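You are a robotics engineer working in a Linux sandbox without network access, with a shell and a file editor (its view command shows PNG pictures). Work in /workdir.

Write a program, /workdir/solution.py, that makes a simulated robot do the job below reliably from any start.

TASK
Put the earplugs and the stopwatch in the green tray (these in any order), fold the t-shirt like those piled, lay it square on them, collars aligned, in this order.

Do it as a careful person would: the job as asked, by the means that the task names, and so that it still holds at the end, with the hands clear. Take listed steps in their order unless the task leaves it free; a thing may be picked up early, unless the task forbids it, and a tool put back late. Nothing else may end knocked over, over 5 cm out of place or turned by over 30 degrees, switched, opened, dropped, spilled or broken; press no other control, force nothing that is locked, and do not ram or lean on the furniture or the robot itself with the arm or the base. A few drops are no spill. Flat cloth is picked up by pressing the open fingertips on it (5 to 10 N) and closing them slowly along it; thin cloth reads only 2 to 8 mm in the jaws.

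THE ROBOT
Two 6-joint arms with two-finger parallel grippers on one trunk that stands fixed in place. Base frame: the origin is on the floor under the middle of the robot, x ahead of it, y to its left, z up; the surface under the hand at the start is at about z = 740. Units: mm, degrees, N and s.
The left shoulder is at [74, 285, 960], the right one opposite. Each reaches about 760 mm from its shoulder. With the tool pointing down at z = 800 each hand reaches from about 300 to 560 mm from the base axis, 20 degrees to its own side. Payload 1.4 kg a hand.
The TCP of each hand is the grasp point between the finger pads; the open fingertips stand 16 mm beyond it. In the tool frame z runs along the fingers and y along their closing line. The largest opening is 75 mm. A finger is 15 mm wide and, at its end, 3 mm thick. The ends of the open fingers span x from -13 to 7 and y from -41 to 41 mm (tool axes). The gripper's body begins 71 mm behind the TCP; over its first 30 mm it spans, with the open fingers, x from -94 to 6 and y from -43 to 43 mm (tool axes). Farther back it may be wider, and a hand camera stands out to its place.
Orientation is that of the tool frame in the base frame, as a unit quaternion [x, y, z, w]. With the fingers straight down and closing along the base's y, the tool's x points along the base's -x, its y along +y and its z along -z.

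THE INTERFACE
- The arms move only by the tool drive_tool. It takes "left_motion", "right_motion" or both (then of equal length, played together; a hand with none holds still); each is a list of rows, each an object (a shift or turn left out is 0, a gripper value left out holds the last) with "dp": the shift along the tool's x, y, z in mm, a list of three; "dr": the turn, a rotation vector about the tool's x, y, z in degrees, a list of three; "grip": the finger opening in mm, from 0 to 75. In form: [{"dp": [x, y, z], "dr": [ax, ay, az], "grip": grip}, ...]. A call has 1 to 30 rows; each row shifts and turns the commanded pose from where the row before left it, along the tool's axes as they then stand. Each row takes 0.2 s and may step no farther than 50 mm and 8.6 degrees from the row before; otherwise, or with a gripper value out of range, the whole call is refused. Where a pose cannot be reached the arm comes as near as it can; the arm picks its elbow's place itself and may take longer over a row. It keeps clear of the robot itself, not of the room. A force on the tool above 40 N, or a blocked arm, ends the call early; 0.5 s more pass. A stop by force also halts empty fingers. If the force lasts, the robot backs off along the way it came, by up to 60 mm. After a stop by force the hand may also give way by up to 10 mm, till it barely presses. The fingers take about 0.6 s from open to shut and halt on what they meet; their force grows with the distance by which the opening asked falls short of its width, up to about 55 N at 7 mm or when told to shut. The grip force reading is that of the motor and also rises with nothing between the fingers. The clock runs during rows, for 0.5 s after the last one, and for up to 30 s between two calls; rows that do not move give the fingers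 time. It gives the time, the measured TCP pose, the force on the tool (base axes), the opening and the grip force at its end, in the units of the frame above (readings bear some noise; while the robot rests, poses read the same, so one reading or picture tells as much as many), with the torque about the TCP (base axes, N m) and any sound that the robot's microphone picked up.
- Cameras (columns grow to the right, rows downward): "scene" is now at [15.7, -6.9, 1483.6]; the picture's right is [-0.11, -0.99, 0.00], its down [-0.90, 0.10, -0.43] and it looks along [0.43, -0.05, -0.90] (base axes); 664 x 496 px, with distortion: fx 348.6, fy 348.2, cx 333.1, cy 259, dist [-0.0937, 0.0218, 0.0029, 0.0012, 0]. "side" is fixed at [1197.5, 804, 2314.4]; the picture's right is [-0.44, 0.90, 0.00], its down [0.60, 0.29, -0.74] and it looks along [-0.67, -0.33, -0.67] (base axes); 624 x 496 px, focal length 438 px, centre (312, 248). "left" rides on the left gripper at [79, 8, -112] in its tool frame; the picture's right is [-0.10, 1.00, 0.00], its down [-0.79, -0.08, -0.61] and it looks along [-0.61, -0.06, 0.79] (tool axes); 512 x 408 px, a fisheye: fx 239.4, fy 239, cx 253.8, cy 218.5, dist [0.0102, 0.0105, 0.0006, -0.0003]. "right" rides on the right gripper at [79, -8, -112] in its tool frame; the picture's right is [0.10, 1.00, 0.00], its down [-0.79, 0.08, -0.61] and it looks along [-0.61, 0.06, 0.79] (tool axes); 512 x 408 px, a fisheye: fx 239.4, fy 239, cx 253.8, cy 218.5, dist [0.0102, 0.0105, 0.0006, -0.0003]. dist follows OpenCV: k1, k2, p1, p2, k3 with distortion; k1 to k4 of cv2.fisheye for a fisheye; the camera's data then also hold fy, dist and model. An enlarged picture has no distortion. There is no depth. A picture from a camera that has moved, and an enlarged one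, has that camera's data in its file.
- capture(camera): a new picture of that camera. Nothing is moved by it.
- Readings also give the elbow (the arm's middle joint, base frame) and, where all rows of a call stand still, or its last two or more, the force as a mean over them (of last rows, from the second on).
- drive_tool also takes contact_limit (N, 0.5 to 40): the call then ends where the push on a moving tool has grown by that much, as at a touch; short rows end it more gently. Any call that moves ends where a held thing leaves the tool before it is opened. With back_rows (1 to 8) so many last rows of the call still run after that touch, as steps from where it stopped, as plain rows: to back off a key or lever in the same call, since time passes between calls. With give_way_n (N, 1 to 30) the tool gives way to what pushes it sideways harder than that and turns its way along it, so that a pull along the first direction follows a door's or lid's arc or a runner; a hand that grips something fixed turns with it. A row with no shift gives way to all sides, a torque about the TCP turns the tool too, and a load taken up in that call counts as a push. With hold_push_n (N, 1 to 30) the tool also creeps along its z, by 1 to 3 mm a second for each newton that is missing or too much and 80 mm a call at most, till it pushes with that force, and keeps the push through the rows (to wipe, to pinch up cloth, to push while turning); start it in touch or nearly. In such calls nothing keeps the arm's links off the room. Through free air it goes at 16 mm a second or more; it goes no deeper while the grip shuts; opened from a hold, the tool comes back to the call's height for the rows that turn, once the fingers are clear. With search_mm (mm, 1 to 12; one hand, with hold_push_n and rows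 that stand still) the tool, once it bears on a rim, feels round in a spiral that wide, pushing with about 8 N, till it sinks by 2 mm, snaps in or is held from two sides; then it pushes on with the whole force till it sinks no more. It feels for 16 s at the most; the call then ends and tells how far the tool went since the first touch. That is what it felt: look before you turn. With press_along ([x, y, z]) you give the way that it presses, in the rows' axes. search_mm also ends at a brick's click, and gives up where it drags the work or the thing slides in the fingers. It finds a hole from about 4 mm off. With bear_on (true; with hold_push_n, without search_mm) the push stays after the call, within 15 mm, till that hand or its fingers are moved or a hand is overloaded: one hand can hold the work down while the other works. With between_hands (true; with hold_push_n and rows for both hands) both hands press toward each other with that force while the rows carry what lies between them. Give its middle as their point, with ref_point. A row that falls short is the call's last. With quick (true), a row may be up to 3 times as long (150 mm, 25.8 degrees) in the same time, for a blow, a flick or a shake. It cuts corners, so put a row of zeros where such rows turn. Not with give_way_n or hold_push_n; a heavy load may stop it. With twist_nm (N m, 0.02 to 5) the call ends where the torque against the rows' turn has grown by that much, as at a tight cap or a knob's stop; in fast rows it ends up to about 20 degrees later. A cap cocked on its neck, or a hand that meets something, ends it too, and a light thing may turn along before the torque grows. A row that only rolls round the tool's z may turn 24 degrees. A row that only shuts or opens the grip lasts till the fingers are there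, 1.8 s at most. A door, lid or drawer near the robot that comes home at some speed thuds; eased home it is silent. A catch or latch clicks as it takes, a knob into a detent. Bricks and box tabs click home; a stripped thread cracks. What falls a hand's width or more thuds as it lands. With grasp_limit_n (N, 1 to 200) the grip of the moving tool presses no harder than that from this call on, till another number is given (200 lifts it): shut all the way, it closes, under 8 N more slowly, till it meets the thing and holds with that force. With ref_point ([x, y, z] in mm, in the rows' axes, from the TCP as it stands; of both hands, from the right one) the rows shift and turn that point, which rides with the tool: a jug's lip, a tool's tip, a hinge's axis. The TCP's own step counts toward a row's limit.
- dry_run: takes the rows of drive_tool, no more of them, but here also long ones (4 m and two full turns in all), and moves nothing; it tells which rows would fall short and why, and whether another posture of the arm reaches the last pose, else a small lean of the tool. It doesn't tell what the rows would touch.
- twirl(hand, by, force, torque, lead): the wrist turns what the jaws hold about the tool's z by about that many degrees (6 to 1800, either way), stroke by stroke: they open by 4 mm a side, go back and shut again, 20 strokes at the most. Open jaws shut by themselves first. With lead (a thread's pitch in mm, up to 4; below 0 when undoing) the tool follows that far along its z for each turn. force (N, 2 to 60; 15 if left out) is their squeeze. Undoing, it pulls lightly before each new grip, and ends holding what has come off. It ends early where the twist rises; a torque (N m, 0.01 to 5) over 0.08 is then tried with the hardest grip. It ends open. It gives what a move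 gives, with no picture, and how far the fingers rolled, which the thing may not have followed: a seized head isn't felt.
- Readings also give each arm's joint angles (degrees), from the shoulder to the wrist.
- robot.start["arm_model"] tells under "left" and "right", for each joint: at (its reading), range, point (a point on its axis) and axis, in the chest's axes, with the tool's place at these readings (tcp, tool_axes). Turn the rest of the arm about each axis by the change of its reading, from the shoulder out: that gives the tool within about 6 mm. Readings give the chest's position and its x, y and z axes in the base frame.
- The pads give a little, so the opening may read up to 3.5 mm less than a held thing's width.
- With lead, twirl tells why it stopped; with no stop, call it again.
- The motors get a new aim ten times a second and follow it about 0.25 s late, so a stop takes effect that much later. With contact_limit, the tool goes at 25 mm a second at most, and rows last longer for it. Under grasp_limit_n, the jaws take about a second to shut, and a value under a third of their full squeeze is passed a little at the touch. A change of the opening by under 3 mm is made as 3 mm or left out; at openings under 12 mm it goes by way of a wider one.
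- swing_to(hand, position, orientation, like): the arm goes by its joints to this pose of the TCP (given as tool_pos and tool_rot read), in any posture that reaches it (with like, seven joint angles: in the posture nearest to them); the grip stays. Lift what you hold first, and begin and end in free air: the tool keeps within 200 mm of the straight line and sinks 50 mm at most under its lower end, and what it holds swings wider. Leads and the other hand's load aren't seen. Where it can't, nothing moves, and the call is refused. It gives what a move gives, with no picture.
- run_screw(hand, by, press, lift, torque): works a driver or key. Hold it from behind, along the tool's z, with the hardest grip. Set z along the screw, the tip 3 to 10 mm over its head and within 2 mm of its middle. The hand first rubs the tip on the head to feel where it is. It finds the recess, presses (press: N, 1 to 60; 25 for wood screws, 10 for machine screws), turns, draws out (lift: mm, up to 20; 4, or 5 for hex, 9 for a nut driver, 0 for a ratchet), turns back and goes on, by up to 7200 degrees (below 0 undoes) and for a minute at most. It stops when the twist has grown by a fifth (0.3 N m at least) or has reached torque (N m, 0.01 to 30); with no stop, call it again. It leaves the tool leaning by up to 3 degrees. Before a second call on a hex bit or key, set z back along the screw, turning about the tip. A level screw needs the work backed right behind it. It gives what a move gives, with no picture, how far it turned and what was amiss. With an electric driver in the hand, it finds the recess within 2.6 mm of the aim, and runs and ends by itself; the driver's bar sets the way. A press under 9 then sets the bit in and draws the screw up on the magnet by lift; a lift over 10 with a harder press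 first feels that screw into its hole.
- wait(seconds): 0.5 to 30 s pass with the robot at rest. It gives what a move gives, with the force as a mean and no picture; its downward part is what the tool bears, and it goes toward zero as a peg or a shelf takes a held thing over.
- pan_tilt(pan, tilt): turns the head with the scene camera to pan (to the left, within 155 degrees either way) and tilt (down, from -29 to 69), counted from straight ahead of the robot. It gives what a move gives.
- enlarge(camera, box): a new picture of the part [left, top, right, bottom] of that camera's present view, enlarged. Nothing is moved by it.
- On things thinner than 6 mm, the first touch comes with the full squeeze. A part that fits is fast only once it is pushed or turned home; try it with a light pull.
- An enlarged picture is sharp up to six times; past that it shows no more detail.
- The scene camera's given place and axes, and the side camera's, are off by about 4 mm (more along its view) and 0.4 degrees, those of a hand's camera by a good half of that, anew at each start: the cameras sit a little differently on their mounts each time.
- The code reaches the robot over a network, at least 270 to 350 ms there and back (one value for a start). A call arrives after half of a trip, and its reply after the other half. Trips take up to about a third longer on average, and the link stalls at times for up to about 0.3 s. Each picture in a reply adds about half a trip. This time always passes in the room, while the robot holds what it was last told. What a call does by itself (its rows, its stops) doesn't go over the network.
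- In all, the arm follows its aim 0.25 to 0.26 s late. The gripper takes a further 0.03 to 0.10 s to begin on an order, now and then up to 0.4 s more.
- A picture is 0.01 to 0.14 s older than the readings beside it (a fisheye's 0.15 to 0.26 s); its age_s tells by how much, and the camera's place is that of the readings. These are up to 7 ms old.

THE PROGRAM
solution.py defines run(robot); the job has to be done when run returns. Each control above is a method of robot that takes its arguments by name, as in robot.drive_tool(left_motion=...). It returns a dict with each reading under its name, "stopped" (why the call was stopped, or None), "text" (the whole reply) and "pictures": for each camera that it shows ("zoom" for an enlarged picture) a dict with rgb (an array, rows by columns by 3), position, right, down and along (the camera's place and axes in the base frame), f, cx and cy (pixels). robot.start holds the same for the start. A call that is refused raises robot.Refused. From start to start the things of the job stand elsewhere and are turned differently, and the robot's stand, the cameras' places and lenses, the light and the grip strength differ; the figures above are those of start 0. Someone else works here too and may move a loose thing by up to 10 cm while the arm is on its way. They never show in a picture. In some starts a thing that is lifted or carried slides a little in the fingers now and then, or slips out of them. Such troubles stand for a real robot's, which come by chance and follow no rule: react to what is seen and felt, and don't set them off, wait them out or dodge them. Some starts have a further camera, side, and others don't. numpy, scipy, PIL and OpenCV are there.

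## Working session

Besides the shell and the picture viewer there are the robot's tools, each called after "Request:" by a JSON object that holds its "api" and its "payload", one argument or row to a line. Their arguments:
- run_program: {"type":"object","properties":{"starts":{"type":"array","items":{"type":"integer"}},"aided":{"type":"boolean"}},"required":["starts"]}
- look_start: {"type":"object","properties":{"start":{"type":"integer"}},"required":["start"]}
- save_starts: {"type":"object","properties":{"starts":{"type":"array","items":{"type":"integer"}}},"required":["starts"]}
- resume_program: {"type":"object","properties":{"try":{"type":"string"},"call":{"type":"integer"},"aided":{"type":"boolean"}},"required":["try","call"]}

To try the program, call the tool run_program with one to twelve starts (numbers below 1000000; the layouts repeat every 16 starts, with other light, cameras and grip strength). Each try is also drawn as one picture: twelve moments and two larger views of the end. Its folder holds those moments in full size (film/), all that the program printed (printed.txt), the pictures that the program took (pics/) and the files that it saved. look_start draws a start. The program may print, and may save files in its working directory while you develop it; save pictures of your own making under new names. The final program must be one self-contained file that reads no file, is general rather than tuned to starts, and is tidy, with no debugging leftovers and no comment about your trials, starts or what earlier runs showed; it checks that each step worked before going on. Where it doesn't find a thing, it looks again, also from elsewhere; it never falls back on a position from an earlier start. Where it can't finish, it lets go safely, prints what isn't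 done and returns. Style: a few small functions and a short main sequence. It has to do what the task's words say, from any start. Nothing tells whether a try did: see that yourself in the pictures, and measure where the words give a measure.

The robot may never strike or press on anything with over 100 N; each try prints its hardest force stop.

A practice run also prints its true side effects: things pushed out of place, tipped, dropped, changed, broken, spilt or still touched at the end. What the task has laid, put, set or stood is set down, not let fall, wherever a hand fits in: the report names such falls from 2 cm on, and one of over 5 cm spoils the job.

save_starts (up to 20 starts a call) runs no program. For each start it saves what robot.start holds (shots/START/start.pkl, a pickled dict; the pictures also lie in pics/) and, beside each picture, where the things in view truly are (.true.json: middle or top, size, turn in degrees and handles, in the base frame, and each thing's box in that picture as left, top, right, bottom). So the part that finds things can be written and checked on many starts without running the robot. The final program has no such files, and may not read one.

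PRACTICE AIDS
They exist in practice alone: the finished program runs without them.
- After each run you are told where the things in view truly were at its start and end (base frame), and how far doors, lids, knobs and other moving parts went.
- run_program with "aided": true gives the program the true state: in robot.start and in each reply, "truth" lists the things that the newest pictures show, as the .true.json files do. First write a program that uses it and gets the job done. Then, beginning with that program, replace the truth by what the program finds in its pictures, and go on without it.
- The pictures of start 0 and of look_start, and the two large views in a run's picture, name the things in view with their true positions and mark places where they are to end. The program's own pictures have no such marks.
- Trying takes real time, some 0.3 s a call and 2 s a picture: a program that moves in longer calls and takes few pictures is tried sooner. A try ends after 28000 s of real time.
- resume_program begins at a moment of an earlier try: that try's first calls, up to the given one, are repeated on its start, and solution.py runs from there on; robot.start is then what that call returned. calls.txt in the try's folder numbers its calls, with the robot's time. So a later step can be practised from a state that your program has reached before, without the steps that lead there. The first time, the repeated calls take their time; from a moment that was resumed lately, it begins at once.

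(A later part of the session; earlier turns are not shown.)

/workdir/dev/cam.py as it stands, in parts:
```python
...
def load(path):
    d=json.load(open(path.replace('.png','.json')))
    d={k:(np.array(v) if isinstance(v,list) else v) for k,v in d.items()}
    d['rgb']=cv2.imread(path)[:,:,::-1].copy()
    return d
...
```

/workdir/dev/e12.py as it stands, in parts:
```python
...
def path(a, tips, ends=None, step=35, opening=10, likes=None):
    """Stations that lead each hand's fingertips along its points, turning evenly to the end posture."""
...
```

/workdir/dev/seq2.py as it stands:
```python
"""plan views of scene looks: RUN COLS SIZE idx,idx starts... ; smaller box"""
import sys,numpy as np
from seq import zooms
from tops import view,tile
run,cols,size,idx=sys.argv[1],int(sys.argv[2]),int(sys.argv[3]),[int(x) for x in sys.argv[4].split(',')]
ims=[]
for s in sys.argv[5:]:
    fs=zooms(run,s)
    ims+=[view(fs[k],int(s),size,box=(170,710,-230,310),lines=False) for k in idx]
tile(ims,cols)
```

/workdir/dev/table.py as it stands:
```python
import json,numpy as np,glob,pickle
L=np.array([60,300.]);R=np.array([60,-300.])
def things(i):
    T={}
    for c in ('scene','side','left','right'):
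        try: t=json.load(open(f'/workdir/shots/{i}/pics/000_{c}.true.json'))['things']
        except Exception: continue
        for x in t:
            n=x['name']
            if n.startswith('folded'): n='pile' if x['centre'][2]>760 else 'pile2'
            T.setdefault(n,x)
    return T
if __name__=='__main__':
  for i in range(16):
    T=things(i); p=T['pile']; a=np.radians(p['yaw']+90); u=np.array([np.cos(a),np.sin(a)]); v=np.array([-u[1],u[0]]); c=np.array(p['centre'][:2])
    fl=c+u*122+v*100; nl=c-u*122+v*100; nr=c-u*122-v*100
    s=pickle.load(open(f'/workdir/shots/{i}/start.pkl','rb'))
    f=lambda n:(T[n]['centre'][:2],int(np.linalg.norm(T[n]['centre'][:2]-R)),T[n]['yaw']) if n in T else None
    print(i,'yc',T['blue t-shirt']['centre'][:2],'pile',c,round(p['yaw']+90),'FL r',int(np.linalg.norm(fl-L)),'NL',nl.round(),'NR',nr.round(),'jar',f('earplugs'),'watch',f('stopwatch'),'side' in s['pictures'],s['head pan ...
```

View /workdir/view/a.png

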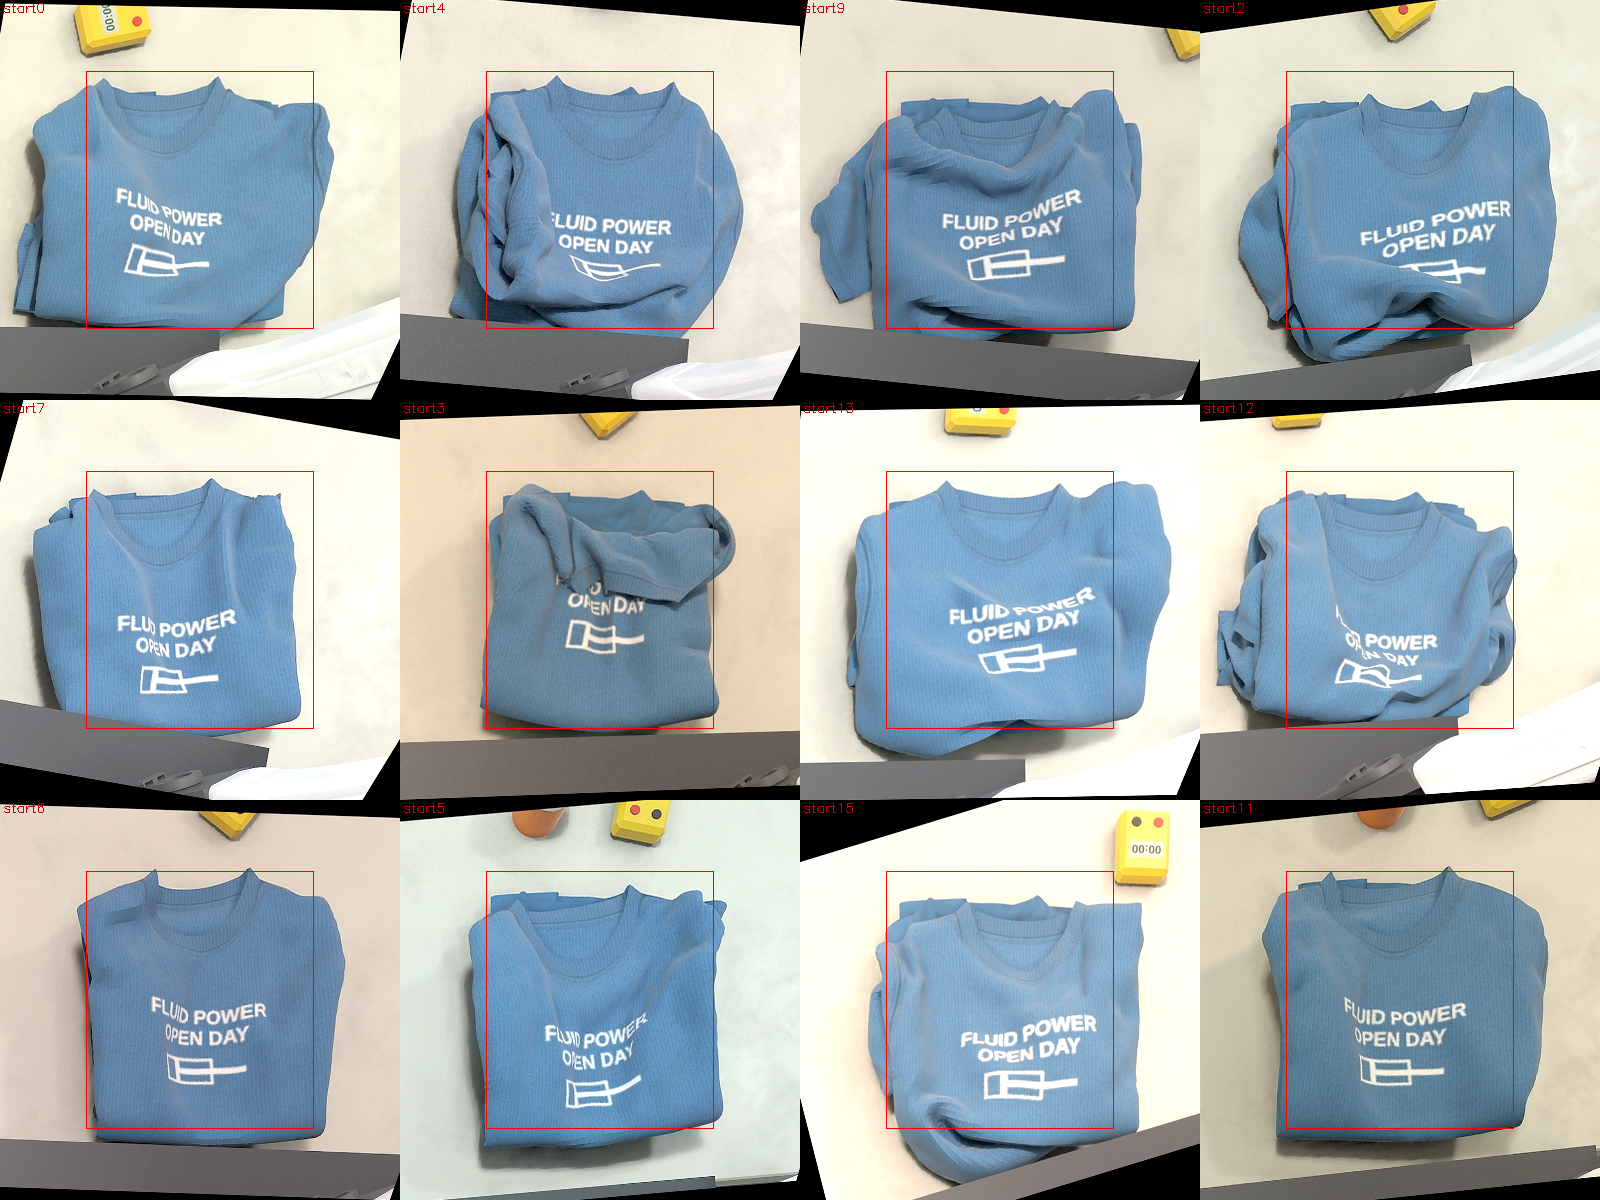

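```bash
cd /workdir; cat > dev/seq.py <<'EOF'
import sys,glob,json,numpy as np
from tops import view,tile
def zooms(run,s):
    out=[]
    for f in sorted(glob.glob(f'/workdir/runs/{run}_start{s}/pics/*_zoom.png')):
        j=json.load(open(f[:-4]+'.json'))
        p=j.get('position') or j.get('pos')
        if p[0]<100 and p[2]<1600 and p[2]>1300: out.append(f)
    return out
EOF
cat dev/tops.py dev/cam.py; cat runs/014_start0/pics/006_zoom.json; cd dev; python - <<'EOF'
from seq import zooms
for s in (0,2,5): print([f[-12:-9] for f in zooms('014',s)])
EOF
```

```text
"""plan views of scene zooms: python3 tops.py RUN starts... [-k idx,idx] """
import sys,glob,cv2,numpy as np
sys.path.insert(0,'/workdir/dev')
from cam import load,project
from table import things
def view(f,i,size=400,box=(150,760,-305,305),lines=True,z=744):
    T=things(i%16); c=np.array(T['blue t-shirt']['own_corners']); o=(c[0]+c[1])/2; v=(c[1]-c[0])*[1,1,0]; v/=np.linalg.norm(v); u=np.cross(v,[0,0,1.])
    yc=T['blue t-shirt']['centre'][1]; s=(box[1]-box[0])/size
    X,Y=np.meshgrid(np.arange(box[1],box[0],-s),np.arange(box[3],box[2],-s)+yc,indexing='ij')
    pic=load(f); uv=project(pic,np.stack([X,Y,0*X+z],-1)).astype(np.float32)
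    im=cv2.remap(cv2.GaussianBlur(pic['rgb'],(0,0),.6),uv[...,0],uv[...,1],cv2.INTER_LINEAR)[:,:,::-1]
    im=np.clip((im/255.)**.8*270,0,255).astype(np.uint8).copy()
    if lines:
        for sg in (1,-1):
            for a in range(0,500,16):
                p=o+u*a+v*105*sg; cv2.circle(im,(int((box[3]+yc-p[1])/s),int((box[1]-p[0])/s)),1,(0,0,255),-1)
    cv2.putText(im,f.split('/')[-3][4:]+' '+f.split('/')[-1][:3],(3,12),0,.45,(0,0,200)); return im
def tile(ims,cols,out='/workdir/view/a.png'):
    h=max(i.shape[0] for i in ims);w=max(i.shape[1] for i in ims)
    ims=[cv2.copyMakeBorder(i,0,h-i.shape[0],0,w-i.shape[1],0) for i in ims]; ims+= [ims[0]*0]*(-len(ims)%cols)
    cv2.imwrite(out,np.vstack([np.hstack(ims[k:k+cols]) for k in range(0,len(ims),cols)]))
if __name__=='__main__':
    run,cols,size,idx=sys.argv[1],int(sys.argv[2]),int(sys.argv[3]),[int(x) for x in sys.argv[4].split(',')]
    ims=[]
    for s in sys.argv[5:]:
        fs=sorted(glob.glob(f'/workdir/runs/{run}_start{s}/pics/*_zoom.png'))
        ims+=[view(fs[k],int(s),size) for k in idx if -len(fs)<=k<len(fs)]
    tile(ims,cols)
import numpy as np, cv2, json, pickle
def load(path):
    d=json.load(open(path.replace('.png','.json')))
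    d={k:(np.array(v) if isinstance(v,list) else v) for k,v in d.items()}
    d['rgb']=cv2.imread(path)[:,:,::-1].copy()
    return d
def project(pic,P):
    P=np.asarray(P,float); d=P-pic['position']
    x,y,z=d@pic['right'],d@pic['down'],d@pic['along']
    k=pic.get('dist')
    if pic.get('model')=='fisheye':
        r=np.hypot(x,y)+1e-9; t=np.arctan2(r,z)
        s=t*(1+k[0]*t**2+k[1]*t**4+k[2]*t**6+k[3]*t**8)/r
        u,v=x*s,y*s
    else:
        u,v=x/z,y/z
        if k is not None:
            r2=u*u+v*v; s=1+k[0]*r2+k[1]*r2**2+k[4]*r2**3
            u,v=u*s+2*k[2]*u*v+k[3]*(r2+2*u*u), v*s+k[2]*(r2+2*v*v)+2*k[3]*u*v
    return np.stack([pic['f']*u+pic['cx'],pic.get('fy',pic['f'])*v+pic['cy']],-1)
def top(pic,z,x0=100,x1=900,y0=-700,y1=700,s=1.0):
    xs=np.arange(x1,x0,-s); ys=np.arange(y1,y0,-s)
    X,Y=np.meshgrid(xs,ys,indexing='ij')
    uv=project(pic,np.stack([X,Y,np.full_like(X,z,dtype=float)],-1)).astype(np.float32)
    return cv2.remap(pic['rgb'],uv[...,0],uv[...,1],cv2.INTER_CUBIC)
def grid(im,x0=100,x1=900,y0=-700,y1=700,s=1.0,step=100):
    im=np.ascontiguousarray(im[:,:,::-1])
    for x in range(int(np.floor(x0/step))*step+step,int(x1),step):
        r=int((x1-x)/s); im[r,::4]=(0,0,255); cv2.putText(im,str(x),(2,r-2),0,0.4,(0,0,255))
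    for y in range(int(np.floor(y0/step))*step+step,int(y1),step):
        c=int((y1-y)/s); im[::4,c]=(0,0,255); cv2.putText(im,str(y),(c+2,12),0,0.4,(0,0,255))
    return im
{"position": [19.0, -0.1, 1486.2], "right": [-0.0016, -1.0, 0.0], "down": [-0.8826, 0.0014, -0.4702], "along": [0.4702, -0.0008, -0.8826], "f": 587.5, "cx": 341.2, "cy": 259.0, "age_s": 0.042}['006', '020', '034', '046', '048', '055', '072', '092', '112', '135']
['005', '019', '032', '046', '058', '060', '068', '085', '105', '123', '146']
['005', '019', '033', '047', '059', '061', '068', '085', '105', '123', '145']
```

```bash
cd /workdir; python dev/seq2.py 014 6 320 -8,-7,-6,-5,-4,-3 0 4 9 2 7 3
```

```text
(no output)
```

View /workdir/view/a.png

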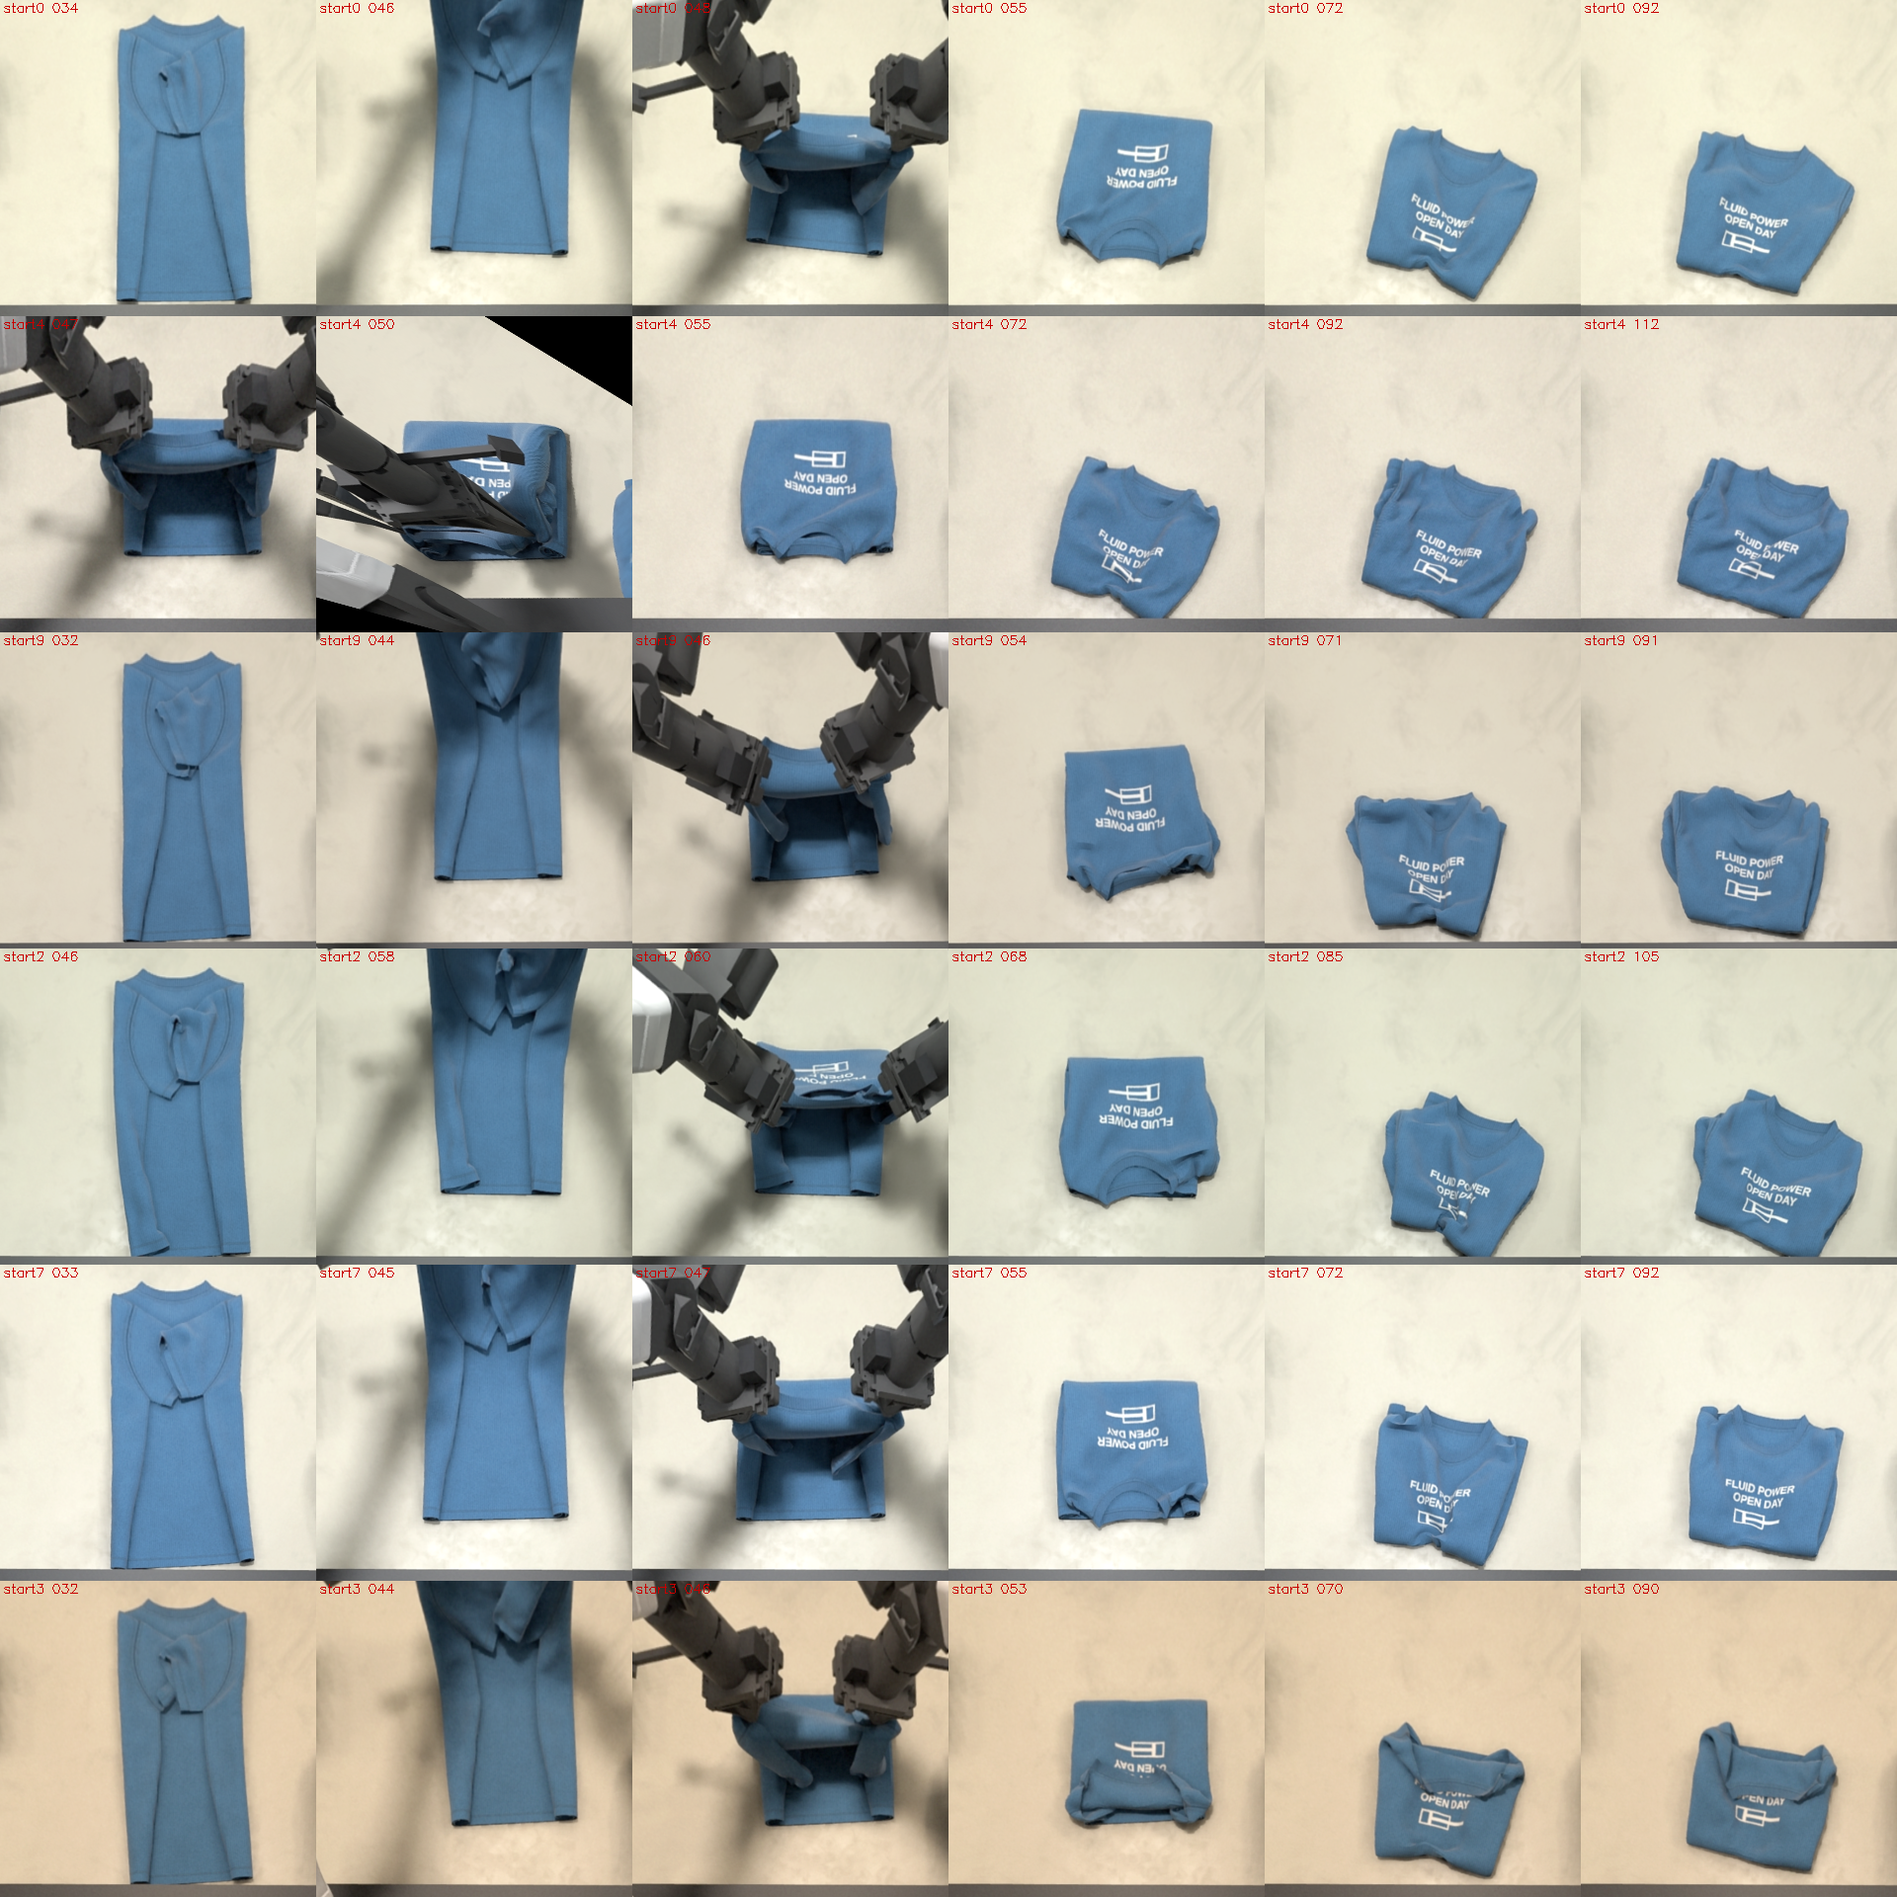

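```bash
cd /workdir; python - <<'EOF'
import sys; sys.path.insert(0,'dev')
import json,glob
for s in (4,0):
    for f in sorted(glob.glob(f'/workdir/runs/014_start{s}/pics/*_zoom.json')): print(s,f[-13:],json.load(open(f))['position'])
EOF
python dev/seq2.py 014 6 320 -8,-7,-6,-5,-4,-3 13 12 6 5 15 11
```

```text
4 005_zoom.json [18.9, 0.1, 1486.1]
4 019_zoom.json [18.9, 0.1, 1486.1]
4 033_zoom.json [18.9, 0.1, 1486.1]
4 045_zoom.json [18.9, 0.1, 1486.1]
4 047_zoom.json [18.9, 0.1, 1486.1]
4 050_zoom.json [-260.3, -1343.8, 1556.6]
4 055_zoom.json [18.9, 0.1, 1486.1]
4 072_zoom.json [18.9, 0.1, 1486.1]
4 092_zoom.json [18.9, 0.1, 1486.1]
4 112_zoom.json [18.9, 0.1, 1486.1]
4 128_zoom.json [-260.3, -1343.8, 1556.6]
4 133_zoom.json [18.9, 0.1, 1486.1]
0 006_zoom.json [19.0, -0.1, 1486.2]
0 020_zoom.json [19.0, -0.1, 1486.2]
0 034_zoom.json [19.0, -0.1, 1486.2]
0 046_zoom.json [19.0, -0.1, 1486.2]
0 048_zoom.json [19.0, -0.1, 1486.2]
0 051_zoom.json [1197.5, 804.0, 2314.4]
0 055_zoom.json [19.0, -0.1, 1486.2]
0 072_zoom.json [19.0, -0.1, 1486.2]
0 092_zoom.json [19.0, -0.1, 1486.2]
0 112_zoom.json [19.0, -0.1, 1486.2]
0 128_zoom.json [1197.5, 804.0, 2314.4]
0 135_zoom.json [19.0, -0.1, 1486.2]
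```

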